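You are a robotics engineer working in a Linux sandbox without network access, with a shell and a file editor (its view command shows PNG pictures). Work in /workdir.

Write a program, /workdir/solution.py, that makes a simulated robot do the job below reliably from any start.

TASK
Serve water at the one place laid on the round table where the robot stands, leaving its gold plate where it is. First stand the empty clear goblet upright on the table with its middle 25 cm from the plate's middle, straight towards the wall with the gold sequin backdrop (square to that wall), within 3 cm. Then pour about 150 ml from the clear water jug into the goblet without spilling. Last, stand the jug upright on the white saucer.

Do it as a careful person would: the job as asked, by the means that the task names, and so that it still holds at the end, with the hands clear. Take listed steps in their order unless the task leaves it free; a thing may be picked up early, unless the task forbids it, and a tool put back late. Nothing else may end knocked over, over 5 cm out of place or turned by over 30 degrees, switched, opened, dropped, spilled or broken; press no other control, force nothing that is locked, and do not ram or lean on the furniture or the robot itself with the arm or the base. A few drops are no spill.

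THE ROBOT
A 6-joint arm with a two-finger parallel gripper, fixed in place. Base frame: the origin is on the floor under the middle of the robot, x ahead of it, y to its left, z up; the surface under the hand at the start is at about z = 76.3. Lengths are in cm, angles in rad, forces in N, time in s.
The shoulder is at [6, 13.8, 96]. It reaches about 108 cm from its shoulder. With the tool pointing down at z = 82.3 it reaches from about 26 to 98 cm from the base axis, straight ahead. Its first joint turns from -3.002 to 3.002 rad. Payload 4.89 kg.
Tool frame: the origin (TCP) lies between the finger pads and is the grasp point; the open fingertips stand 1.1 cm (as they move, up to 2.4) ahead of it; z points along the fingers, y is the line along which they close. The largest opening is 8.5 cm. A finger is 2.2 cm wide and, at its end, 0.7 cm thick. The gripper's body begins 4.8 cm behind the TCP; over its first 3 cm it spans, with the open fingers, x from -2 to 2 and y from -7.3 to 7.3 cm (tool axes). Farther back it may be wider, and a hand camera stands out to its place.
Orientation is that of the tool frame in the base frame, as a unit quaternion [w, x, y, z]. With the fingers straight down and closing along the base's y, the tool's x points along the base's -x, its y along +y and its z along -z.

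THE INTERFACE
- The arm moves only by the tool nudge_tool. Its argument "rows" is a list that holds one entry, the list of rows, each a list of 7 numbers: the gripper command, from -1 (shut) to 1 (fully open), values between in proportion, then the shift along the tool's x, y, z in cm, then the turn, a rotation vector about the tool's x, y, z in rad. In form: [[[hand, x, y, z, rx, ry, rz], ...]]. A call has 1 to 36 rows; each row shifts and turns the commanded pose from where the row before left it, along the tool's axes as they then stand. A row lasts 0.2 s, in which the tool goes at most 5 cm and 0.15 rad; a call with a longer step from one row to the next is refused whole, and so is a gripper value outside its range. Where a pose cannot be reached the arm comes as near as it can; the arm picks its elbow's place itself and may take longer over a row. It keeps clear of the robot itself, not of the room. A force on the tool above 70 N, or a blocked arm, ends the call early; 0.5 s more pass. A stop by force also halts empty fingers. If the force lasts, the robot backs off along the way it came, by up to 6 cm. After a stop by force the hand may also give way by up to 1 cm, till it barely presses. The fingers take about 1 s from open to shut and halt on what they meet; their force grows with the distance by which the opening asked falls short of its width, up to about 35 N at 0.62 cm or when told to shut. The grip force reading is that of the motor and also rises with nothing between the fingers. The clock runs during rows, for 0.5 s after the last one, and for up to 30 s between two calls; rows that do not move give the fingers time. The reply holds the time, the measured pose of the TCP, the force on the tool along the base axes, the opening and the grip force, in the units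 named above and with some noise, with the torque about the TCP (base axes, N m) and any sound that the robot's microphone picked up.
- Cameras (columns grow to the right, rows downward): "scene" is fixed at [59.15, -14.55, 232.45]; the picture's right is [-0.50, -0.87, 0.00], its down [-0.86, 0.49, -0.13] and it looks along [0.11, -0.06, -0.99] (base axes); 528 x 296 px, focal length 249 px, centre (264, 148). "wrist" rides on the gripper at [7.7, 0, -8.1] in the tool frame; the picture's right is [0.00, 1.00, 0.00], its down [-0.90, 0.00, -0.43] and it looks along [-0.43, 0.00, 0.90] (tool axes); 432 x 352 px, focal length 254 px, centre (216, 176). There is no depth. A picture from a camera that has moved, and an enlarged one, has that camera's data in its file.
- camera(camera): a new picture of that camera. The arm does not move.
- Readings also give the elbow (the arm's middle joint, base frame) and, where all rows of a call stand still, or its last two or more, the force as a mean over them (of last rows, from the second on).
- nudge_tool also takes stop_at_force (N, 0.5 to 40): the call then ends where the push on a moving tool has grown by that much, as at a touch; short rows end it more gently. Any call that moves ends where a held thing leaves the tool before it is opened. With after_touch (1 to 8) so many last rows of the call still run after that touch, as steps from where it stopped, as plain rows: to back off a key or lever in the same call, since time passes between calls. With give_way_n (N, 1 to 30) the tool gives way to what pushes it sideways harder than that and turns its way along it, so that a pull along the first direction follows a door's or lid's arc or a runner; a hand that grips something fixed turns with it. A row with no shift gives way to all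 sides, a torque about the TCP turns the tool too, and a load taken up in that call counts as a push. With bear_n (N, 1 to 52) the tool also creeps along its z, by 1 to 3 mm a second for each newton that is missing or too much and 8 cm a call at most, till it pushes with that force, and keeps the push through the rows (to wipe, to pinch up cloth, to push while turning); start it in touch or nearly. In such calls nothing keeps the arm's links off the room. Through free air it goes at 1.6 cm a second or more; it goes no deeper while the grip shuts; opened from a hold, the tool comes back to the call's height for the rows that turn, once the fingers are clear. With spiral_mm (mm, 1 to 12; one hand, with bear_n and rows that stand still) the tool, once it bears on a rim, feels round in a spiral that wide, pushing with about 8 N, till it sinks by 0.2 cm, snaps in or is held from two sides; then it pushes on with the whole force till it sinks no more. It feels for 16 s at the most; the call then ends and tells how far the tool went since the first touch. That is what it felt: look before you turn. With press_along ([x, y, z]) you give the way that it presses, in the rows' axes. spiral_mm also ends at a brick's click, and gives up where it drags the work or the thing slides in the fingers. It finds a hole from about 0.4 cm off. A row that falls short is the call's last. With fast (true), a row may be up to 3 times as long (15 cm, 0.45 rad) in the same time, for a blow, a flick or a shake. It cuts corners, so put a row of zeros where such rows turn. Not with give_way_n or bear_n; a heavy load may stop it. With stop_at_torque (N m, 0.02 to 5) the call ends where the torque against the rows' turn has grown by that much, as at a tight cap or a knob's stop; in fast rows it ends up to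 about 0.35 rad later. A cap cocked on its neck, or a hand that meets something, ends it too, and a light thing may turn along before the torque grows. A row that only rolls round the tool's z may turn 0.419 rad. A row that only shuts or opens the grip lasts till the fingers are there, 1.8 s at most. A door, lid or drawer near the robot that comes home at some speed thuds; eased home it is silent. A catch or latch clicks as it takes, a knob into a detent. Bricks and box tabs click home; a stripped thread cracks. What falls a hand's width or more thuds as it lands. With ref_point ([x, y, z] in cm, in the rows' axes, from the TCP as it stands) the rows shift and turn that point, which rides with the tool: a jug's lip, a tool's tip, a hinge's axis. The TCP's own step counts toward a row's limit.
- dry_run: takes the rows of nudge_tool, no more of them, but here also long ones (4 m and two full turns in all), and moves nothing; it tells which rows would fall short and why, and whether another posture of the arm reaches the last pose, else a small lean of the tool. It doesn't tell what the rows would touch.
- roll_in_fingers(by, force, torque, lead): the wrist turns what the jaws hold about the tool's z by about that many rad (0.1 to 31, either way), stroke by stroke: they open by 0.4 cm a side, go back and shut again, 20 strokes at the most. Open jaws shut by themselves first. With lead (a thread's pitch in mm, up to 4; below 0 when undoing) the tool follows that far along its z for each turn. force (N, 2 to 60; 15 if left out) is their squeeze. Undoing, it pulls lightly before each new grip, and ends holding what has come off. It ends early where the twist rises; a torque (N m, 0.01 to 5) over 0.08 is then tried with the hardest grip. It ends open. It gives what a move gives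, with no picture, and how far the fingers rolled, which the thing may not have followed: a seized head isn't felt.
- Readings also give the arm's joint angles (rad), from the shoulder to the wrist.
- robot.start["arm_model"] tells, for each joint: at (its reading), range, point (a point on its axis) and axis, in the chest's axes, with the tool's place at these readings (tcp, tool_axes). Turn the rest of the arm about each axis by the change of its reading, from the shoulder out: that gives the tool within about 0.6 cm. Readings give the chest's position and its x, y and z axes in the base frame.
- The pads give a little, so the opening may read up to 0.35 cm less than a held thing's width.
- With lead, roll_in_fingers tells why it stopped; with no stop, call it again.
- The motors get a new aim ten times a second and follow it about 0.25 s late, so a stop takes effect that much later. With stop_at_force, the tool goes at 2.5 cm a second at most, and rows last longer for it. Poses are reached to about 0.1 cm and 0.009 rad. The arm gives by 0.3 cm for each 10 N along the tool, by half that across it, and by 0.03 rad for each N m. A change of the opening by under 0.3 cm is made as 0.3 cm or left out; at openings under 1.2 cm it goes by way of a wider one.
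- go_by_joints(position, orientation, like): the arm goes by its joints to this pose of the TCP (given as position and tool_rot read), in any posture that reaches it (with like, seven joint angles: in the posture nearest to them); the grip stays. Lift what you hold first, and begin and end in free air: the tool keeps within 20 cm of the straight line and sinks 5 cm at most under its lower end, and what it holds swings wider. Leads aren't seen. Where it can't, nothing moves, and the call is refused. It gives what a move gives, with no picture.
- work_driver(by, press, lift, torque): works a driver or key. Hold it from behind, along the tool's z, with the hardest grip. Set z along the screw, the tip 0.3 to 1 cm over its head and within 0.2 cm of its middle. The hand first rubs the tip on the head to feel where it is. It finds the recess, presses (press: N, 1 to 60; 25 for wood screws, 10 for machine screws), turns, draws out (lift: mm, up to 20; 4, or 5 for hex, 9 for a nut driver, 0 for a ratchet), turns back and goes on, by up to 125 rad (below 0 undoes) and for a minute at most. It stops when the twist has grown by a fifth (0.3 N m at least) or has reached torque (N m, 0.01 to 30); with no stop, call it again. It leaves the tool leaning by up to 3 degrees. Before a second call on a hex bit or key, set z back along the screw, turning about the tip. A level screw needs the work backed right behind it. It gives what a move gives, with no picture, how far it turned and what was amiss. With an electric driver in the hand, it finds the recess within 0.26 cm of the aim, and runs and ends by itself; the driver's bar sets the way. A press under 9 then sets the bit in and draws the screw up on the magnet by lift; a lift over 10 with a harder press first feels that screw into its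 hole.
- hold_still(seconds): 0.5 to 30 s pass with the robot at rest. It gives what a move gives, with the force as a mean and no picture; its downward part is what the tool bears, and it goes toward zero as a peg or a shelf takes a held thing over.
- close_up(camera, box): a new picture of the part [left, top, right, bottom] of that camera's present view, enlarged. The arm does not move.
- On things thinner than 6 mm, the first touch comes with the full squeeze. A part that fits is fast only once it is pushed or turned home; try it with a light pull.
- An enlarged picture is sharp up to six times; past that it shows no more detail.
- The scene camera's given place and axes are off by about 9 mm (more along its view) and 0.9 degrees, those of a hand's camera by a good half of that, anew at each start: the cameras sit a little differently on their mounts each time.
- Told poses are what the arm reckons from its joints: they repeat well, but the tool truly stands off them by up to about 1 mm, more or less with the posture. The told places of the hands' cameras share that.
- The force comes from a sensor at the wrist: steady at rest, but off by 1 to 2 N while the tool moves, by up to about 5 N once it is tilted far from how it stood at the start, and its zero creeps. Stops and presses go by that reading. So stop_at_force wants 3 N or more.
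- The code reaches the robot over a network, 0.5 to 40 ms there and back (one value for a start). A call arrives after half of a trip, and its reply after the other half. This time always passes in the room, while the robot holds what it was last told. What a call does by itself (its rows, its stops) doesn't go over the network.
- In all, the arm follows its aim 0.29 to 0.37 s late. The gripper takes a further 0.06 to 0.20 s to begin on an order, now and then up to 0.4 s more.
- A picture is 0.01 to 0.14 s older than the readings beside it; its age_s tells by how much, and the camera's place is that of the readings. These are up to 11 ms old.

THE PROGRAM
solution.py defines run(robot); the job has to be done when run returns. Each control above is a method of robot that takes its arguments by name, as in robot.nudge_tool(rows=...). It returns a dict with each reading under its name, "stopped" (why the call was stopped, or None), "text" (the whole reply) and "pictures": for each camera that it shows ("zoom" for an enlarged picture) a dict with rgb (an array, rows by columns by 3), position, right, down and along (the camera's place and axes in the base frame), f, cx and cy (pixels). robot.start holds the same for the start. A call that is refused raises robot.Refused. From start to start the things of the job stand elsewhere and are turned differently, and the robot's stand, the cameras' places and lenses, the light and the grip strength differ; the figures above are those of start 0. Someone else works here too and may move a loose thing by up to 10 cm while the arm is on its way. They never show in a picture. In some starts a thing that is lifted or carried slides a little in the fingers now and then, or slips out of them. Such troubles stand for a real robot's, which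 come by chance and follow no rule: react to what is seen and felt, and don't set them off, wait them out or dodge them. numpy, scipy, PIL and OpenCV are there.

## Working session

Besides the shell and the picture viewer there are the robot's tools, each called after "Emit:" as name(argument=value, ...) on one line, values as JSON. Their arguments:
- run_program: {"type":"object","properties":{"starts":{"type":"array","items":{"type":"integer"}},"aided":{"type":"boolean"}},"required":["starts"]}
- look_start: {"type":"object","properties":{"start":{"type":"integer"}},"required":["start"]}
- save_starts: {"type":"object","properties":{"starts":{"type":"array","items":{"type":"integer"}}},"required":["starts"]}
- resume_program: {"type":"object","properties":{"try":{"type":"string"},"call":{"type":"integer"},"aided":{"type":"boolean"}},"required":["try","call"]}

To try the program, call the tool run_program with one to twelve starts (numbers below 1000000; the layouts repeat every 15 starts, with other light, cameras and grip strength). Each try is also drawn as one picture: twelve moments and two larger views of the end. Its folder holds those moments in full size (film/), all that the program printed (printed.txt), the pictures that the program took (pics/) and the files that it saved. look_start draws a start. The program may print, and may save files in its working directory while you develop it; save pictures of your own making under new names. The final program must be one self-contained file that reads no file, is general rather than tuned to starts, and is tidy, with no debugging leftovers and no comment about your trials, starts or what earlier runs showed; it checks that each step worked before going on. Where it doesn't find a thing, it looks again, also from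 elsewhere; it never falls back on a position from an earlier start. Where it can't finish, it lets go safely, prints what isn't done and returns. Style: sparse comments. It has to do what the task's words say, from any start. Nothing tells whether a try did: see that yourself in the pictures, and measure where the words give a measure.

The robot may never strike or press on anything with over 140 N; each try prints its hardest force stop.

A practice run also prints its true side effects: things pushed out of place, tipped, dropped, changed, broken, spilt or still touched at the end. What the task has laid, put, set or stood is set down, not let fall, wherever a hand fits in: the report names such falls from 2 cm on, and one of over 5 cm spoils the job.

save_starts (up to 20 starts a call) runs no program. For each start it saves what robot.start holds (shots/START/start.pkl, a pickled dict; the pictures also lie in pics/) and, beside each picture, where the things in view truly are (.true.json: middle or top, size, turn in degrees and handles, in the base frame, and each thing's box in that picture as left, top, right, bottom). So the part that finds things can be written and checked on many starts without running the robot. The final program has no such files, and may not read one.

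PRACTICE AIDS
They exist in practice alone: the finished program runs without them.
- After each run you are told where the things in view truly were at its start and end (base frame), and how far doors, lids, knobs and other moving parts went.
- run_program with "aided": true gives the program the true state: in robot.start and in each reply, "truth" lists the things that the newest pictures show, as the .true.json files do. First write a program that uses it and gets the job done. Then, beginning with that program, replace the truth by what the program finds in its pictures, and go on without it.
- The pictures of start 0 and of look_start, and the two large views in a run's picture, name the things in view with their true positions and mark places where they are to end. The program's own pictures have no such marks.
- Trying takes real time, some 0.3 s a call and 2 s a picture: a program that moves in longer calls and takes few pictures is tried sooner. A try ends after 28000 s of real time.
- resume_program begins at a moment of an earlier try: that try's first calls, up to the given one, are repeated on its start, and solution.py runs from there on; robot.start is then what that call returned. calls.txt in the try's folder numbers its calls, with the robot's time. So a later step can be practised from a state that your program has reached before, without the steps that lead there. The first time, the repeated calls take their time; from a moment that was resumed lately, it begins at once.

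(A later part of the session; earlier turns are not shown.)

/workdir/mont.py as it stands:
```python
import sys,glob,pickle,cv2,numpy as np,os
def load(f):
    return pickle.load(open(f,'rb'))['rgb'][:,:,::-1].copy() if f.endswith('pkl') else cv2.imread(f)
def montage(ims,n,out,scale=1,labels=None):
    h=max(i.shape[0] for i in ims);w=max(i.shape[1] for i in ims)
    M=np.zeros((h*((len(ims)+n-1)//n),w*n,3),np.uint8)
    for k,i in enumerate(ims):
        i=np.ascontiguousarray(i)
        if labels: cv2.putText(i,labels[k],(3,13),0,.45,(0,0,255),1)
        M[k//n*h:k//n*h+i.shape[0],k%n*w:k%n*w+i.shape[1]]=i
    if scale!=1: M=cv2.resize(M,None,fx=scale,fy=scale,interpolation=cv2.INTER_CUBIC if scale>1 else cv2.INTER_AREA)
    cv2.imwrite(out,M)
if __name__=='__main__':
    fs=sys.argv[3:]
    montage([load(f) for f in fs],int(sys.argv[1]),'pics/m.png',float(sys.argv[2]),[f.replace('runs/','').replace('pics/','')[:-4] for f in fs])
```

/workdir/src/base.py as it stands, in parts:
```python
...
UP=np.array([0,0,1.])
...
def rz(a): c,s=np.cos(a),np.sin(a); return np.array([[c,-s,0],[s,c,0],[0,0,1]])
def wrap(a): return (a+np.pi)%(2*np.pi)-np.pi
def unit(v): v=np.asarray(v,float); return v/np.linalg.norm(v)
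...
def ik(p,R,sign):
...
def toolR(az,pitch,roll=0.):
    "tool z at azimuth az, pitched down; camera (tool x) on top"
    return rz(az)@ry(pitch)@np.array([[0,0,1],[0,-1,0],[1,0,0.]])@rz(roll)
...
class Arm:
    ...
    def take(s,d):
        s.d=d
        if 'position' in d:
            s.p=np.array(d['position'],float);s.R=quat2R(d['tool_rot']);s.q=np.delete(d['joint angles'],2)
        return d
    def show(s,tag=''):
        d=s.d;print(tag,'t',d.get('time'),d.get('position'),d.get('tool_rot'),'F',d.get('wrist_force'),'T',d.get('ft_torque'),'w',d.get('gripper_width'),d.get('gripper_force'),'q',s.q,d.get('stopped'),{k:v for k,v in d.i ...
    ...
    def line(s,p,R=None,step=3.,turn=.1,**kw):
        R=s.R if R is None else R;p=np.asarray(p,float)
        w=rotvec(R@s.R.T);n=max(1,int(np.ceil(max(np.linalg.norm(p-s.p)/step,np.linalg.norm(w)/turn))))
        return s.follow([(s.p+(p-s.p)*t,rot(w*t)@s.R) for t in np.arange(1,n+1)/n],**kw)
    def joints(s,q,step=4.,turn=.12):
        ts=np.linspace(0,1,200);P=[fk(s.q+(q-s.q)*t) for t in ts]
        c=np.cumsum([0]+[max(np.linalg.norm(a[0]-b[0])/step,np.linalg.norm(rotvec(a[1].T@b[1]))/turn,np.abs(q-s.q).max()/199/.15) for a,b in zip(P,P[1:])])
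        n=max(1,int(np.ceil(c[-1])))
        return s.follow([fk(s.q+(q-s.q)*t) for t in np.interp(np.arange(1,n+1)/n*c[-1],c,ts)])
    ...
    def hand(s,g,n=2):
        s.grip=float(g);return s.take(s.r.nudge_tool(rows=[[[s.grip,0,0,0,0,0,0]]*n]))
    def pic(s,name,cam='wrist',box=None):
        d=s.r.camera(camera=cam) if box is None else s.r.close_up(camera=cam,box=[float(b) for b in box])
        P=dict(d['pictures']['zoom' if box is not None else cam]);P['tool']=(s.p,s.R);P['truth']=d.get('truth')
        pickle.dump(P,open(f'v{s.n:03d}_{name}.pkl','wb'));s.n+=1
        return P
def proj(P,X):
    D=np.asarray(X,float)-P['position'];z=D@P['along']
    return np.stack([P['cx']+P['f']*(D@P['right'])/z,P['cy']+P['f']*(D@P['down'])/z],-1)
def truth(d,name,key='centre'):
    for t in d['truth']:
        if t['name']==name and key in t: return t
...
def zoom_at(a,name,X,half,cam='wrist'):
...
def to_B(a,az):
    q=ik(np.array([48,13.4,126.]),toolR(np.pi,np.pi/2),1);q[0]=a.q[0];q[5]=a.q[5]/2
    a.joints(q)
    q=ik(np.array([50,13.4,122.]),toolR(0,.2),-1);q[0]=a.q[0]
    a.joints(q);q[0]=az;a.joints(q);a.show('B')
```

View /workdir/pics/m.png

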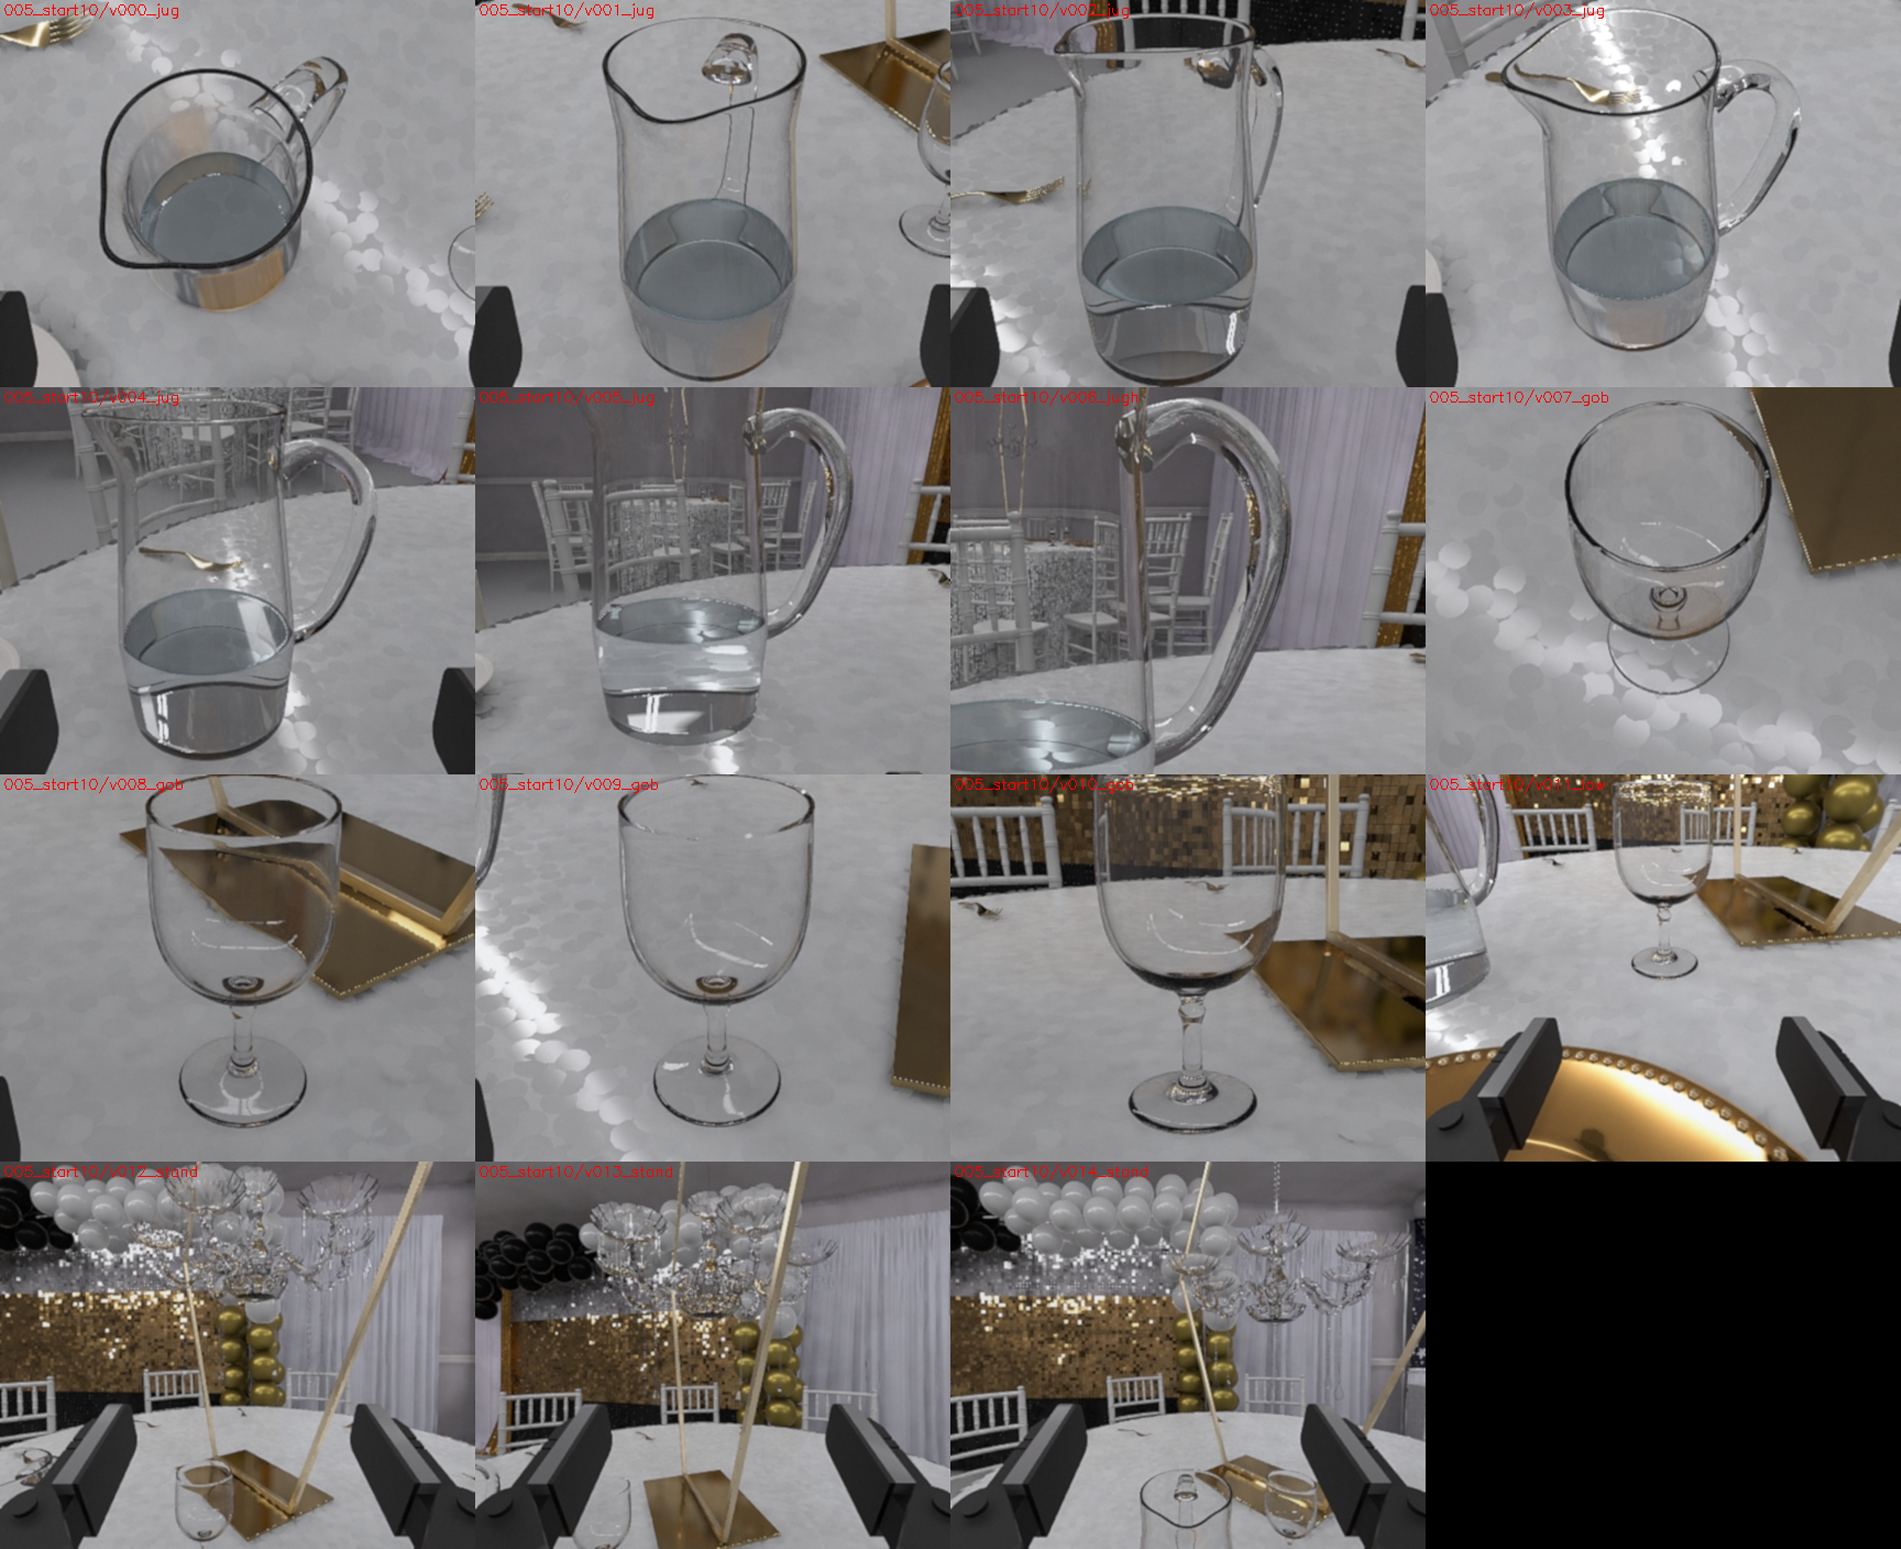

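```bash
cd /workdir; cat > rect.py <<'E'
import sys;sys.path.insert(0,'src')
from base import *
from mont import montage
def rect(P,O,U,V,ur,vr,s=32):
    u=np.arange(ur[0],ur[1],1/s);v=np.arange(vr[1],vr[0],-1/s)
    X=np.array(O)+u[None,:,None]*np.array(U)+v[:,None,None]*np.array(V)
    m=proj(P,X).astype(np.float32)
    im=cv2.remap(P['rgb'][:,:,::-1].copy(),m[...,0],m[...,1],cv2.INTER_CUBIC)
    g=1 if s>15 else 10
    for k in range(int(np.ceil(ur[0]/g)),int(ur[1]/g)+1):
        for l in range(int(np.ceil(vr[0]/g)),int(vr[1]/g)+1):
            cv2.circle(im,(int((k*g-ur[0])*s),int((vr[1]-l*g)*s)),2 if (k%5==0 and l%5==0) else 1,(0,0,255) if (k%5==0 or l%5==0) else (0,200,0),-1)
        cv2.putText(im,str(k*g),(int((k*g-ur[0])*s)-6,im.shape[0]-3),0,.35,(0,255,255))
    for l in range(int(np.ceil(vr[0]/g)),int(vr[1]/g)+1): cv2.putText(im,str(l*g),(0,int((vr[1]-l*g)*s)+4),0,.35,(0,255,255))
    return im
def L(run,i):
    import glob
    return pickle.load(open(glob.glob(f'runs/{run:03d}_*/v{i:03d}*.pkl')[0],'rb'))
if __name__=='__main__':
    ims=[rect(L(5,4),[60,-60.4,76.3],[0,-1,0],[0,0,1],(-11,11),(-1,23)),rect(L(5,0),[60,-60.4,97.3],[0,-1,0],[1,0,0],(-11,11),(-12,12))]
    P=L(5,10);d=unit((np.array([43,-72,0])-P['position'])*[1,1,0])
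    ims.append(rect(P,[43,-72,76.3],np.cross(d,UP),UP,(-6,6),(-1,17),42))
    montage(ims,3,'pics/m.png')
E
python3 rect.py
```

```text
(no output)
```

View /workdir/pics/m.png

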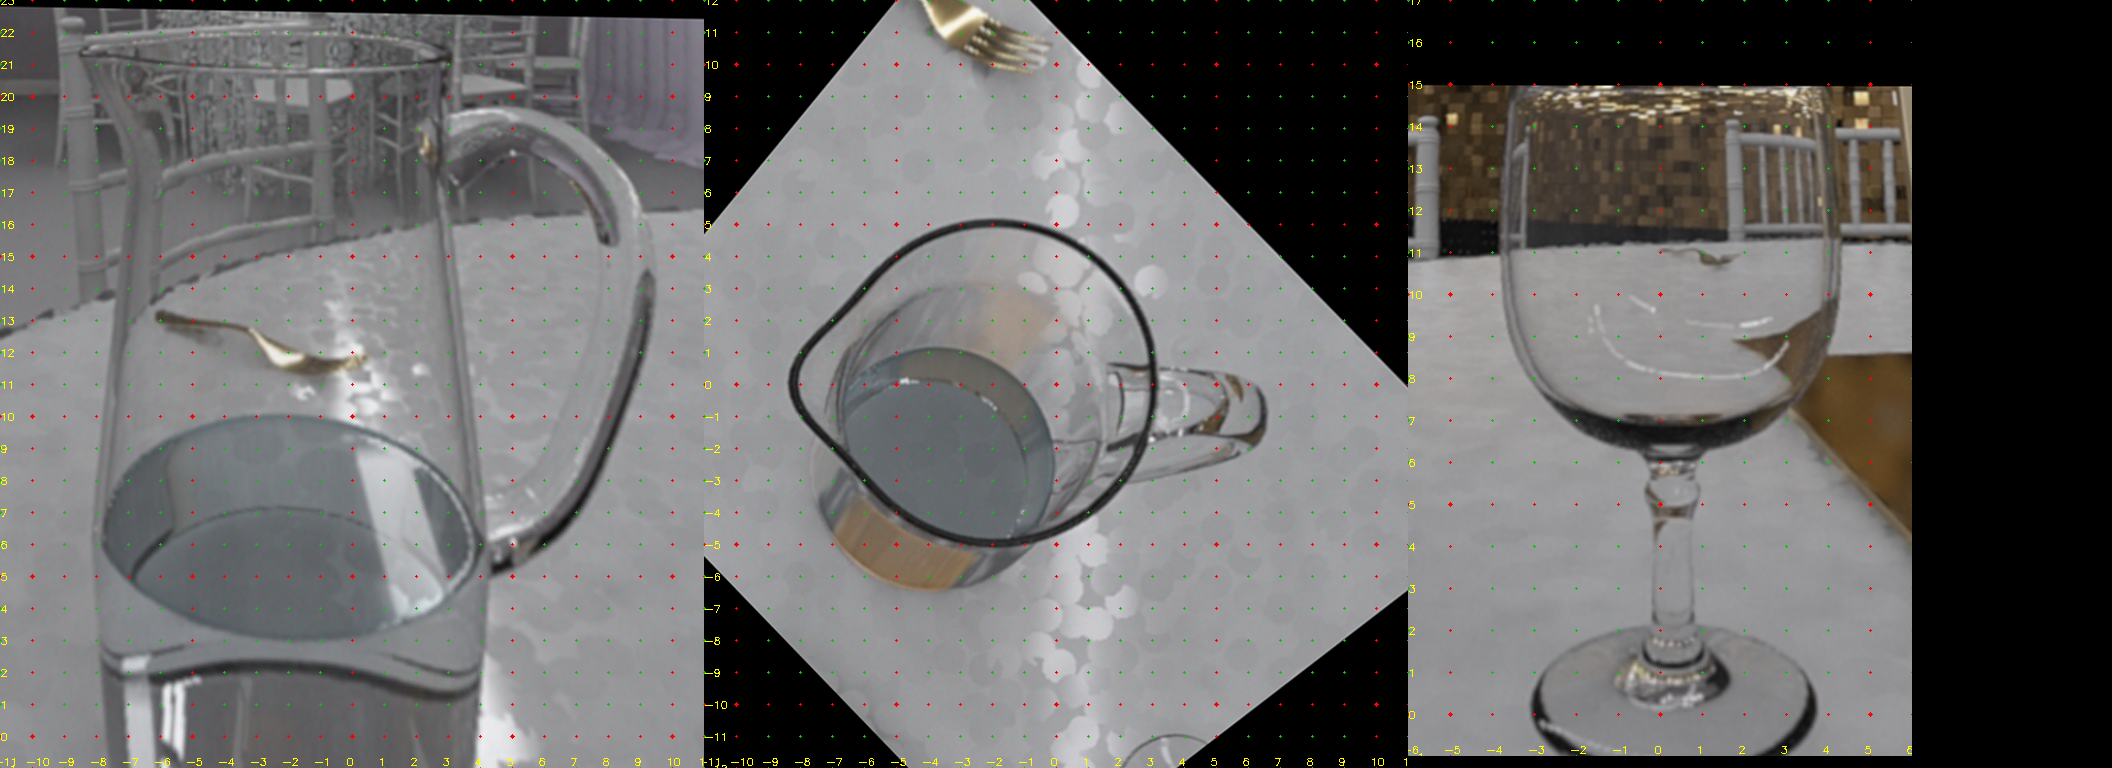

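```bash
cd /workdir; cat >> src/base.py <<'E'
def tr(a,name,X=None,half=18):
    P=zoom_at(a,'sc',a.p if X is None else X,half,'scene')
    t=truth(P,name)
    print('   TRUE',t and {k:t[k] for k in t if k in('centre','yaw','tilt','foot_top_z','handles')}, t and {k:t[k] for k in t if k not in('centre','yaw','tilt','foot_top_z','handles','name','size')})
    return t
def weigh(a,s=1):
    d=a.take(a.r.hold_still(seconds=s));print('   W t',d['time'],d.get('mean force'),d['ft_torque'],d['position'],d['gripper_width'],d['gripper_force']);return np.array(d['mean force'])
E
cat > src/e3.py <<'E'
def run(robot):
    a=Arm(robot)
    t=truth(robot.start,'water jug');J=np.array(t['centre']);H=np.array(t['handles'][0]);yaw=np.radians(t['yaw'])
    rad=np.arctan2(J[1],J[0]-6)
    to_B(a,rad-.3)
    side=1 if wrap(yaw-rad)<0 else -1
    R=toolR(yaw+side*np.pi/2,0.0)
    pre=H-10*R[:,2]
    a.grip=0.1
    a.joints(ik(pre+[0,0,18],R,-1));a.line(pre,R);a.line(H,R,step=2);a.line(H,R);a.show('at');a.pic('w')
    for i in range(3):weigh(a,2)
    a.hand(-1,3);a.show('shut');a.pic('w');tr(a,'water jug')
    for dz in(.5,1,2,4):
        a.line(H+[0,0,dz],R,step=.4);weigh(a);a.show()
    a.pic('w');tr(a,'water jug')
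    for i in range(4):weigh(a,5)
    tr(a,'water jug')
    for k in (.3,.6,.9):
        a.line(H+[0,0,8],R@rz(-side*k),step=1,turn=.04);weigh(a);a.show();a.pic('w');tr(a,'water jug')
    a.line(H+[0,0,5],R,step=1,turn=.04);weigh(a);tr(a,'water jug')
    a.line(H,R,step=.4);weigh(a);a.hand(.1);tr(a,'water jug')
    a.line(pre,R)
E
cat src/base.py src/e3.py > solution.py
```

```text
(no output)
```

Emit:
run_program(starts=[10], aided=true)

```text
start 10: the program ran to its end; ended at 88 s after 49 calls; force stops 1, the hardest at 281 N; side effects: tall stand was pushed out of place; picture: runs/006_start10/film.png
truly, at the start (base frame, cm): goblet middle [43.0, -72.0, 83.7], turned 180.0 degrees; front round table top [40.0, -100.0, 76.3], turned 180.0 degrees; water jug middle [60.0, -60.4, 86.8], turned -90.0 degrees; saucer top [63.4, -36.4, 76.9], turned 72.0 degrees; charger plate middle [34.5, -43.0, 77.2], turned -180.0 degrees; saucer middle [63.4, -36.4, 77.3], turned 72.0 degrees
truly, at the end (base frame, cm): goblet middle [46.4, -86.9, 83.7], turned 166.0 degrees; front round table top [40.0, -100.0, 76.3], turned 180.0 degrees; water jug middle [59.8, -60.6, 86.8], turned -82.0 degrees; saucer top [63.4, -36.4, 76.9], turned 72.0 degrees; charger plate middle [34.5, -43.0, 77.2], turned -180.0 degrees; saucer middle [63.4, -36.4, 77.3], turned 72.0 degrees; flat-topped centrepiece stand middle [40.9, -102.9, 133.3], turned -141.0 degrees; fork middle [88.1, -56.8, 77.1], turned -124.0 degrees
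truly, parts that move: flat-topped stand chandelier turns from -35 (shut) to 35 (open) degrees: -1.8 at the start, -1.8 to -0.9 on the way, -0.9 at the end
[-6.61, 2.75, -15.03], 'stops so far': '1, the hardest at 281 N'}
   TRUE {'centre': [60.2, -61.4, 89.2], 'yaw': -84.0, 'tilt': 11, 'foot_top_z': [77.1, 101.3], 'handles': [[60.9, -68.8, 93.5]]} {}
   W t 45.1 [-6.52, 2.8, -15.08] [-1.17, -0.2, -0.28] [60.04, -68.57, 93.81] 1.76 39.9
   W t 50.7 [-6.56, 2.81, -15.1] [-1.17, -0.23, -0.27] [60.04, -68.57, 93.81] 1.76 39.5
   W t 56.2 [-6.53, 2.84, -15.11] [-1.16, -0.24, -0.29] [60.04, -68.57, 93.81] 1.76 39.6
   W t 61.7 [-6.54, 2.85, -15.12] [-1.17, -0.23, -0.3] [60.04, -68.57, 93.81] 1.76 39.2
   TRUE {'centre': [60.1, -61.5, 89.2], 'yaw': -84.0, 'tilt': 11, 'foot_top_z': [77.0, 101.3], 'handles': [[60.9, -68.8, 93.5]]} {}
   W t 65.6 [-6.42, 2.99, -14.84] [-0.76, -0.2, -0.32] [60.01, -68.44, 97.6] 1.76 39.4
 t 65.6 [60.01, -68.44, 97.6] [0.108, 0.701, 0.104, 0.698] F [-6.5, 3.1, -14.8] T [-0.76, -0.2, -0.32] w 1.76 39.4 q [-1.34  1.    0.85  0.27 -0.24 -0.31] None {'mean force': [-6.42, 2.99, -14.84], 'stops so far': '1, the hardest at 281 N'}
   TRUE {'centre': [60.2, -63.1, 91.0], 'yaw': -83.0, 'tilt': 29, 'foot_top_z': [77.5, 104.5], 'handles': [[60.9, -68.7, 97.4]]} {}
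   W t 69.3 [-6.3, 2.58, -14.62] [-0.5, -0.14, -0.24] [60.04, -68.51, 97.57] 1.56 39.4
 t 69.3 [60.04, -68.51, 97.57] [0.206, 0.676, 0.21, 0.676] F [-6.5, 2.4, -14.6] T [-0.5, -0.14, -0.24] w 1.56 39.4 q [-1.34  1.01  0.84  0.27 -0.23 -0.6 ] None {'mean force': [-6.3, 2.58, -14.62], 'stops so far': '1, the hardest at 281 N'}
   TRUE {'centre': [60.2, -64.6, 90.0], 'yaw': -80.0, 'tilt': 40, 'foot_top_z': [76.3, 103.6], 'handles': [[60.9, -68.9, 97.3]]} {}
   W t 73.0 [-6.57, 2.75, -14.65] [-0.11, -0.12, -0.28] [59.93, -68.52, 97.6] 1.47 40.2
 t 73.0 [59.93, -68.52, 97.6] [0.308, 0.637, 0.307, 0.637] F [-6.8, 3.0, -14.7] T [-0.11, -0.12, -0.28] w 1.47 40.2 q [-1.34  1.    0.86  0.3  -0.23 -0.89] None {'mean force': [-6.57, 2.75, -14.65], 'stops so far': '1, the hardest at 281 N'}
   TRUE {'centre': [60.2, -66.6, 89.2], 'yaw': -78.0, 'tilt': 54, 'foot_top_z': [75.8, 102.6], 'handles': [[60.9, -68.9, 97.4]]} {}
   W t 79.8 [-6.06, 2.44, -14.16] [-1.19, -0.05, -0.22] [59.97, -68.51, 94.56] 1.72 40.0
   TRUE {'centre': [60.1, -61.3, 89.8], 'yaw': -82.0, 'tilt': 12, 'foot_top_z': [77.3, 102.3], 'handles': [[60.9, -68.7, 94.1]]} {}
   W t 84.5 [-5.23, 0.71, 3.79] [-0.05, -0.24, -0.34] [59.99, -68.5, 90.03] 1.47 40.4
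   TRUE {'centre': [59.8, -60.6, 86.8], 'yaw': -82.0, 'tilt': 0, 'foot_top_z': [76.3, 97.3], 'handles': [[60.9, -68.6, 89.6]]} {}
```

```bash
cd /workdir; head -c 4500 runs/006_start10/printed.txt; python3 mont.py 4 .9 runs/006_start10/v*.pkl
```

```text
B t 9.6 [36.51, -34.43, 122.08] [0.339, 0.654, -0.418, 0.531] F [-4.9, 2.5, -0.9] T [-0.33, -0.22, 0.55] w 8.51 0.1 q [-1.14 -0.41  1.93 -0.25 -1.57 -0.  ] None {"joints allow a turn about the tool's z of": [2.967, -2.967]}
STOP stopped in row 7: the force on the tool passed its limit at 281 N (the readings are from after the stop); the commanded pose is now the measured one
at t 19.4 [60.12, -68.36, 89.78] [-0.001, 0.704, 0.003, 0.71] F [-7.3, 5.9, 3.6] T [0.09, -0.15, -0.21] w 4.75 2.2 q [-1.34  1.08  0.92  0.47 -0.23  0.03] None {"joints allow a turn about the tool's z of": [2.967, -2.967], 'stops so far': '1, the hardest at 281 N'}
   W t 21.9 [-6.78, 5.61, 3.91] [0.1, -0.16, -0.19] [60.12, -68.37, 89.77] 4.75 2.1
   W t 24.4 [-6.74, 5.61, 3.91] [0.11, -0.16, -0.17] [60.12, -68.37, 89.77] 4.75 1.5
   W t 26.9 [-6.73, 5.6, 3.86] [0.1, -0.14, -0.21] [60.12, -68.37, 89.77] 4.75 1.7
shut t 28.7 [60.14, -68.36, 89.82] [-0.008, 0.704, 0.0, 0.71] F [-6.8, 7.5, 4.8] T [0.4, -0.2, -0.27] w 1.52 39.2 q [-1.34  1.09  0.91  0.46 -0.22  0.04] None {'mean force': [-6.64, 7.2, 3.7], "joints allow a turn about the tool's z of": [2.967, -2.967], 'stops so far': '1, the hardest at 281 N'}
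   TRUE {'centre': [60.2, -60.4, 86.8], 'yaw': -85.0, 'tilt': 0, 'foot_top_z': [76.3, 97.3], 'handles': [[61.0, -68.4, 89.6]]} {}
   W t 31.0 [-6.45, 6.53, -2.19] [0.65, -0.15, -0.46] [59.98, -68.45, 89.81] 1.52 40.0
 t 31.0 [59.98, -68.45, 89.81] [0.0, 0.708, -0.007, 0.706] F [-6.7, 6.7, -2.1] T [0.65, -0.15, -0.46] w 1.52 40.0 q [-1.34  1.08  0.91  0.41 -0.24 -0.  ] None {'mean force': [-6.45, 6.53, -2.19], 'stops so far': '1, the hardest at 281 N'}
   W t 33.5 [-6.34, 5.45, -5.46] [0.39, -0.14, -0.32] [60.04, -68.53, 90.5] 1.47 39.5
 t 33.5 [60.04, -68.53, 90.5] [0.0, 0.707, 0.004, 0.707] F [-6.5, 5.5, -5.6] T [0.39, -0.14, -0.32] w 1.47 39.5 q [-1.34  1.08  0.89  0.41 -0.23 -0.  ] None {'mean force': [-6.34, 5.45, -5.46], 'stops so far': '1, the hardest at 281 N'}
   W t 36.2 [-6.61, 3.46, -12.29] [-0.69, -0.26, -0.25] [59.95, -68.56, 91.59] 1.52 39.7
 t 36.2 [59.95, -68.56, 91.59] [0.013, 0.708, 0.015, 0.706] F [-6.5, 3.4, -12.1] T [-0.69, -0.26, -0.25] w 1.52 39.7 q [-1.34  1.07  0.88  0.37 -0.23 -0.05] None {'mean force': [-6.61, 3.46, -12.29], 'stops so far': '1, the hardest at 281 N'}
   W t 39.6 [-6.61, 2.75, -15.03] [-1.18, -0.22, -0.27] [60.04, -68.57, 93.81] 1.76 40.1
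 t 39.6 [60.04, -68.57, 93.81] [-0.007, 0.705, -0.01, 0.71] F [-6.5, 2.7, -15.0] T [-1.18, -0.22, -0.27] w 1.76 40.1 q [-1.34  1.03  0.9   0.4  -0.23  0.05] None {'mean force': [-6.61, 2.75, -15.03], 'stops so far': '1, the hardest at 281 N'}
   TRUE {'centre': [60.2, -61.4, 89.2], 'yaw': -84.0, 'tilt': 11, 'foot_top_z': [77.1, 101.3], 'handles': [[60.9, -68.8, 93.5]]} {}
   W t 45.1 [-6.52, 2.8, -15.08] [-1.17, -0.2, -0.28] [60.04, -68.57, 93.81] 1.76 39.9
   W t 50.7 [-6.56, 2.81, -15.1] [-1.17, -0.23, -0.27] [60.04, -68.57, 93.81] 1.76 39.5
   W t 56.2 [-6.53, 2.84, -15.11] [-1.16, -0.24, -0.29] [60.04, -68.57, 93.81] 1.76 39.6
   W t 61.7 [-6.54, 2.85, -15.12] [-1.17, -0.23, -0.3] [60.04, -68.57, 93.81] 1.76 39.2
   TRUE {'centre': [60.1, -61.5, 89.2], 'yaw': -84.0, 'tilt': 11, 'foot_top_z': [77.0, 101.3], 'handles': [[60.9, -68.8, 93.5]]} {}
   W t 65.6 [-6.42, 2.99, -14.84] [-0.76, -0.2, -0.32] [60.01, -68.44, 97.6] 1.76 39.4
 t 65.6 [60.01, -68.44, 97.6] [0.108, 0.701, 0.104, 0.698] F [-6.5, 3.1, -14.8] T [-0.76, -0.2, -0.32] w 1.76 39.4 q [-1.34  1.    0.85  0.27 -0.24 -0.31] None {'mean force': [-6.42, 2.99, -14.84], 'stops so far': '1, the hardest at 281 N'}
   TRUE {'centre': [60.2, -63.1, 91.0], 'yaw': -83.0, 'tilt': 29, 'foot_top_z': [77.5, 104.5], 'handles': [[60.9, -68.7, 97.4]]} {}
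   W t 69.3 [-6.3, 2.58, -14.62] [-0.5, -0.14, -0.24] [60.04, -68.51, 97.57] 1.56 39.4
 t 69.3 [60.04, -68.51, 97.57] [0.206, 0.676, 0.21, 0.676] F [-6.5, 2.4, -14.6] T [-0.5, -0.14, -0.24] w 1.56 39.4 q [-1.34  1.01  0.84  0.27 -0.23 -0.6 ] None {'mean force': [-6.3, 2.58, -14.62], 'stops so far': '1, the hardest at 281 N'}
   TRUE {'centre': [60.2, -64.6, 90.0], 'yaw': -80.0, 'tilt': 40, 'foot_top_z': [76.3, 103.6], 'handles': [[60.9, -68.9, 97.3]]} {}
   W t 73.0 [-6.57, 2.75, -14.65] [-0.11, -0.12, -0.28] [59.93, -68.52, 97.6] 1.47 40.2
 t 73.0 [59.93, -68.52, 97.6] [0.308, 0.637, 0.307, 0.637] F [-6.8, 3.0, -14.7] T [-0.11, -0.12, -0.28] w 1.47 40.2 q [-1.34  1.    0.86  0.3  -0.23 -0.89] None {'mean force': [-6.57, 2.75, -14.65], 'stops so far': '1, the hardest at 281 N'
```

View /workdir/pics/m.png

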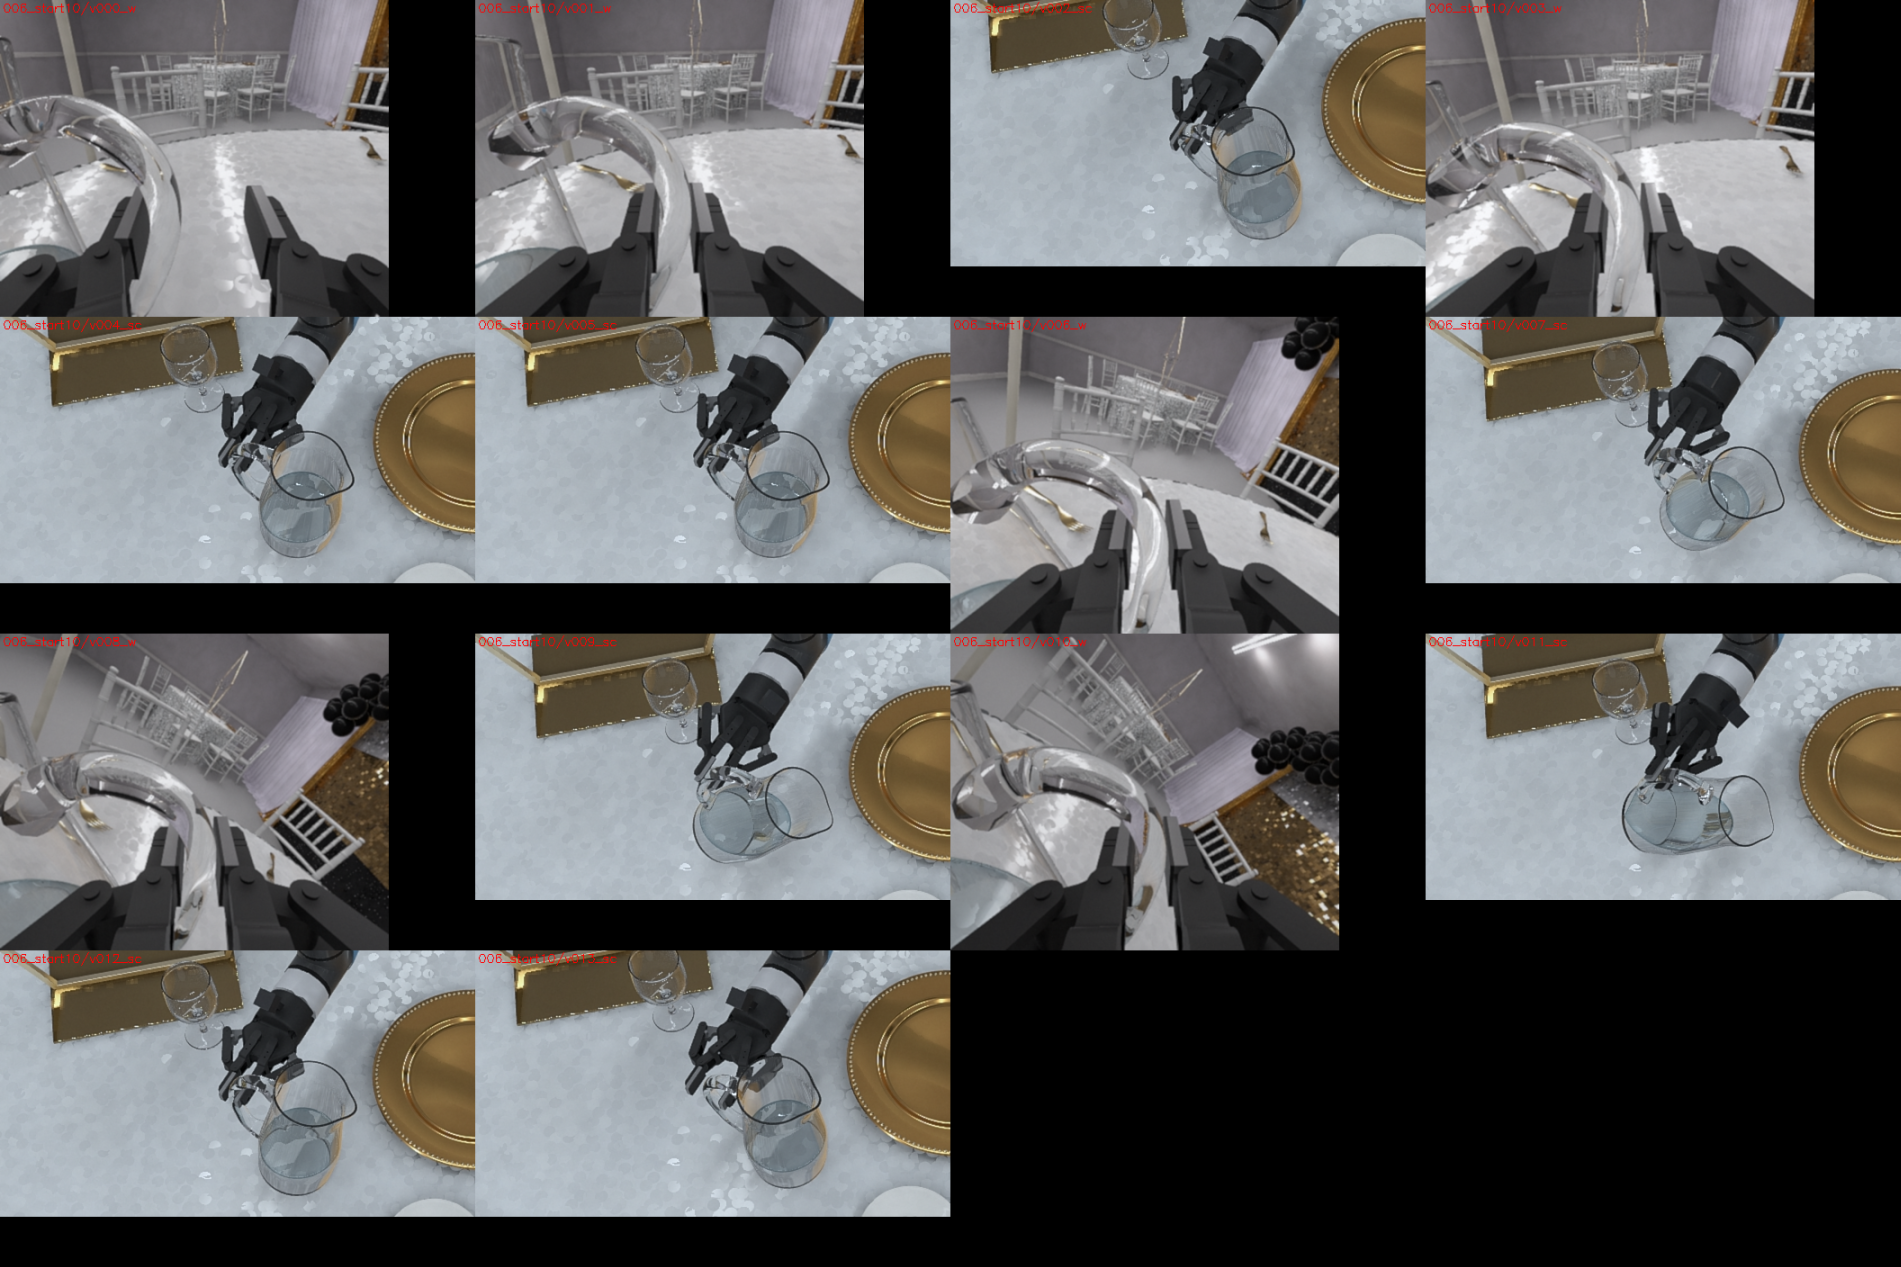

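```bash
cd /workdir; cat > src/e4.py <<'E'
def run(robot):
    a=Arm(robot)
    t=truth(robot.start,'water jug');J=np.array(t['centre'])
    to_B(a,-.5)
    first=True
    for u,z,pitch,deep in((10.26,13.3,0,0),(10.2,14,0.0,3.5),(10.1,14.5,.95,0),(9.3,17.2,.8,0),(8.2,18.3,.3,0)):
        print('=====',u,z,pitch,deep)
        J=np.array(t['centre']);yaw=np.radians(t['yaw']);h=rz(yaw)[:,0]
        R=toolR(yaw+np.pi,pitch)
        H=J+(u-2.2)*h;H[2]=76.3+z;H=H+deep*R[:,2]
        a.grip=.4
        if first: a.joints(ik(H-8*R[:,2]+[0,0,10],R,-1));first=False
        a.line(H-7*R[:,2],R);a.line(H,R,step=2);weigh(a)
        a.hand(-1,3);weigh(a);a.pic('w')
        a.line(H+[0,0,5],R,step=.4);weigh(a);a.pic('w');tr(a,'water jug')
        weigh(a,4);tr(a,'water jug')
        a.line(H,R,step=.4,stop_at_force=20);weigh(a);a.hand(.4);a.line(a.p-7*R[:,2],R);t=tr(a,'water jug')
E
cat src/base.py src/e4.py > solution.py
```

```text
(no output)
```

Emit:
run_program(starts=[5], aided=true)

```text
start 5: the program ran to its end; ended at 140 s after 89 calls; force stops 0; side effects: jug tipped; spilled 514 ml or g; something was spilt; picture: runs/007_start5/film.png
truly, at the start (base frame, cm): goblet middle [43.0, -72.0, 83.7], turned 180.0 degrees; front round table top [40.0, -100.0, 76.3], turned 180.0 degrees; water jug middle [68.7, -49.4, 86.8], turned 104.0 degrees; saucer top [50.5, -34.1, 76.9], turned -95.0 degrees
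truly, at the end (base frame, cm): goblet middle [43.0, -72.0, 83.7], turned 180.0 degrees; front round table top [40.0, -100.0, 76.3], turned 180.0 degrees; water jug middle [65.5, -11.8, 68.7], turned 118.0 degrees; saucer top [48.5, -33.6, 76.9], turned -77.0 degrees; saucer middle [48.5, -33.6, 77.3], turned -77.0 degrees
top_z': [75.8, 102.0], 'handles': [[64.8, -38.6, 94.6]]} {}
   W t 82.3 [-1.03, -0.93, -7.19] [0.02, -0.21, 0.09] [64.69, -38.27, 95.74] 2.08 30.4
   TRUE {'centre': [66.8, -44.6, 88.9], 'yaw': 109.0, 'tilt': 23, 'foot_top_z': [75.8, 102.0], 'handles': [[64.8, -38.6, 94.6]]} {}
   W t 87.1 [-2.55, 2.71, -3.41] [0.05, -0.28, 0.19] [64.64, -38.19, 90.94] 2.08 30.9
   TRUE {'centre': [67.2, -45.6, 86.8], 'yaw': 109.0, 'tilt': 0, 'foot_top_z': [76.3, 97.3], 'handles': [[64.6, -38.0, 89.6]]} {}
===== 9.3 17.2 0.8 0
   W t 95.0 [-2.04, -0.04, -1.17] [-0.07, -0.26, 0.16] [64.86, -38.89, 93.45] 5.95 0.1
   W t 98.6 [-2.17, -0.28, -0.39] [-0.02, -0.35, 0.17] [64.88, -38.89, 93.48] 2.05 30.3
   W t 103.4 [-1.9, -0.2, -14.84] [0.17, -0.16, 0.13] [64.88, -38.9, 98.44] 2.08 30.5
   TRUE {'centre': [65.6, -41.1, 89.2], 'yaw': 109.0, 'tilt': 34, 'foot_top_z': [75.6, 102.8], 'handles': [[64.0, -36.3, 96.1]]} {}
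   W t 108.0 [-1.93, -0.21, -14.87] [0.2, -0.15, 0.15] [64.88, -38.9, 98.43] 2.08 30.4
   TRUE {'centre': [65.6, -41.1, 89.2], 'yaw': 109.0, 'tilt': 34, 'foot_top_z': [75.6, 102.8], 'handles': [[64.0, -36.3, 96.1]]} {}
STOP stopped in row 4: the force on the tool changed by as much as was asked; the commanded pose now lies on the row's line, as far along as the tool got
   W t 111.0 [-1.99, 0.1, -7.76] [0.09, -0.22, 0.17] [64.86, -38.84, 98.43] 2.08 30.7
   TRUE {'centre': [62.6, -34.6, 86.8], 'yaw': 114.0, 'tilt': 0, 'foot_top_z': [76.3, 97.3], 'handles': [[59.3, -27.3, 89.6]]} {}
===== 8.2 18.3 0.3 0
   W t 119.5 [-2.19, 0.49, -1.85] [-0.11, -0.2, 0.22] [60.07, -29.16, 94.56] 5.92 0.1
   W t 123.1 [-0.5, 1.63, -1.89] [-0.26, -0.3, 0.21] [60.1, -29.14, 94.57] 2.45 30.9
   W t 127.9 [-2.53, -0.46, -15.67] [0.1, -0.17, 0.28] [60.14, -29.21, 99.51] 2.23 30.8
   TRUE {'centre': [61.0, -31.2, 90.6], 'yaw': 114.0, 'tilt': 28, 'foot_top_z': [77.1, 104.0], 'handles': [[58.7, -25.9, 96.9]]} {}
   W t 132.6 [-2.53, -0.45, -15.63] [0.1, -0.17, 0.3] [60.14, -29.21, 99.51] 2.23 31.2
   TRUE {'centre': [61.0, -31.2, 90.6], 'yaw': 114.0, 'tilt': 28, 'foot_top_z': [77.1, 104.0], 'handles': [[58.7, -25.9, 96.9]]} {}
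STOP stopped in row 8: the force on the tool changed by as much as was asked; the commanded pose now lies on the row's line, as far along as the tool got
   W t 136.3 [-2.03, 0.55, -9.99] [0.17, -0.18, 0.24] [60.22, -29.08, 98.01] 2.23 30.7
   TRUE {'centre': [65.2, -12.8, 71.9], 'yaw': 113.0, 'tilt': 69, 'foot_top_z': [58.7, 85.1], 'handles': [[64.4, -7.0, 65.7]]} {}
```

```bash
cd /workdir; head -c 3300 runs/007_start5/printed.txt; python3 mont.py 5 .7 runs/007_start5/v00*.pkl runs/007_start5/v01[0-4]*.pkl
```

```text
B t 9.7 [51.11, -9.34, 122.01] [0.155, 0.751, -0.194, 0.611] F [-1.9, 1.2, -0.9] T [0.01, -0.24, 0.04] w 8.53 0.1 q [-0.49 -0.4   1.93 -0.25 -1.58  0.01] None {"joints allow a turn about the tool's z of": [2.967, -2.967]}
===== 10.26 13.3 0 0
   W t 16.9 [-2.72, -0.57, -2.56] [-0.26, -0.11, 0.35] [66.73, -41.59, 89.52] 5.92 0.0
   W t 20.5 [-2.73, -0.54, -2.02] [-0.14, 0.0, 0.2] [66.73, -41.59, 89.52] 2.05 30.6
   W t 25.3 [-2.88, -1.01, -8.35] [0.01, -0.09, 0.39] [66.73, -41.58, 94.61] 2.05 30.8
   TRUE {'centre': [68.1, -47.6, 88.9], 'yaw': 103.0, 'tilt': 24, 'foot_top_z': [75.8, 102.1], 'handles': [[66.7, -41.6, 94.8]]} {}
   W t 29.9 [-2.85, -0.93, -8.15] [-0.01, -0.1, 0.43] [66.73, -41.58, 94.61] 2.05 30.4
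   TRUE {'centre': [68.1, -47.6, 88.9], 'yaw': 103.0, 'tilt': 24, 'foot_top_z': [75.8, 102.1], 'handles': [[66.7, -41.6, 94.8]]} {}
STOP stopped in row 4: the force on the tool changed by as much as was asked; the commanded pose now lies on the row's line, as far along as the tool got
   W t 32.9 [-2.86, -1.67, -10.57] [0.08, 0.09, 0.28] [66.78, -41.63, 94.43] 2.05 30.8
   TRUE {'centre': [67.2, -45.1, 86.8], 'yaw': 109.0, 'tilt': 0, 'foot_top_z': [76.3, 97.3], 'handles': [[64.5, -37.5, 89.6]]} {}
===== 10.2 14 0.0 3.5
   W t 39.9 [-2.54, 0.09, -1.59] [-0.11, -0.11, 0.27] [65.71, -40.84, 90.23] 5.92 0.1
   W t 43.7 [-4.95, -1.24, -2.27] [-0.23, -0.09, 0.39] [65.67, -40.9, 90.26] 1.89 22.8
   W t 48.5 [-3.07, -0.02, -16.05] [0.28, 0.0, 0.37] [65.89, -40.86, 95.1] 1.92 22.2
   TRUE {'centre': [67.1, -44.5, 89.1], 'yaw': 108.0, 'tilt': 19, 'foot_top_z': [76.3, 101.9], 'handles': [[65.0, -38.1, 94.4]]} {}
   W t 53.2 [-3.08, -0.02, -16.02] [0.33, 0.02, 0.38] [65.89, -40.86, 95.1] 1.92 22.4
   TRUE {'centre': [67.1, -44.5, 89.1], 'yaw': 108.0, 'tilt': 19, 'foot_top_z': [76.3, 101.9], 'handles': [[65.0, -38.1, 94.4]]} {}
   W t 58.0 [-3.17, 1.63, -2.81] [-0.36, -0.22, 0.46] [65.81, -40.89, 90.76] 1.89 23.0
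   TRUE {'centre': [67.3, -45.7, 86.8], 'yaw': 109.0, 'tilt': 0, 'foot_top_z': [76.3, 97.3], 'handles': [[64.7, -38.1, 89.6]]} {}
===== 10.1 14.5 0.95 0
   W t 68.3 [-1.46, 0.14, -0.86] [-0.05, -0.16, 0.08] [64.81, -38.21, 90.83] 6.01 0.1
   W t 72.8 [-1.98, 1.1, -0.65] [0.03, -0.32, 0.14] [64.8, -38.21, 90.83] 2.08 30.5
   W t 77.7 [-1.0, -0.92, -7.28] [0.08, -0.18, 0.08] [64.69, -38.26, 95.74] 2.08 31.1
   TRUE {'centre': [66.8, -44.6, 88.9], 'yaw': 109.0, 'tilt': 23, 'foot_top_z': [75.8, 102.0], 'handles': [[64.8, -38.6, 94.6]]} {}
   W t 82.3 [-1.03, -0.93, -7.19] [0.02, -0.21, 0.09] [64.69, -38.27, 95.74] 2.08 30.4
   TRUE {'centre': [66.8, -44.6, 88.9], 'yaw': 109.0, 'tilt': 23, 'foot_top_z': [75.8, 102.0], 'handles': [[64.8, -38.6, 94.6]]} {}
   W t 87.1 [-2.55, 2.71, -3.41] [0.05, -0.28, 0.19] [64.64, -38.19, 90.94] 2.08 30.9
   TRUE {'centre': [67.2, -45.6, 86.8], 'yaw': 109.0, 'tilt': 0, 'foot_top_z': [76.3, 97.3], 'handles': [[64.6, -38.0, 89.6]]} {}
===== 9.3 17.2 0.8 0
   W t 95.0 [-2.04, -0.04, -1.17] [-0.07, -0.26, 0.16] [64.86, -38.89, 93.45] 5.95 0.1
   W t 98.6 [-2.17, -0.28, -0.39] [-0.02, -0.35, 0.17] [64.88, -38.89, 93.48] 2.05 30.3
   W t 103.4 [-1.9, -0.2, -14.84] [0.17, -0.16, 0.13] [64.88, -38.9, 98.44] 2.08 30.5
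   TRUE {'centre': [65.6, -41.1, 89.2], 'yaw': 109.0, 'tilt': 34, 'foot_top_z': [75.6, 102.8], 'handl
```

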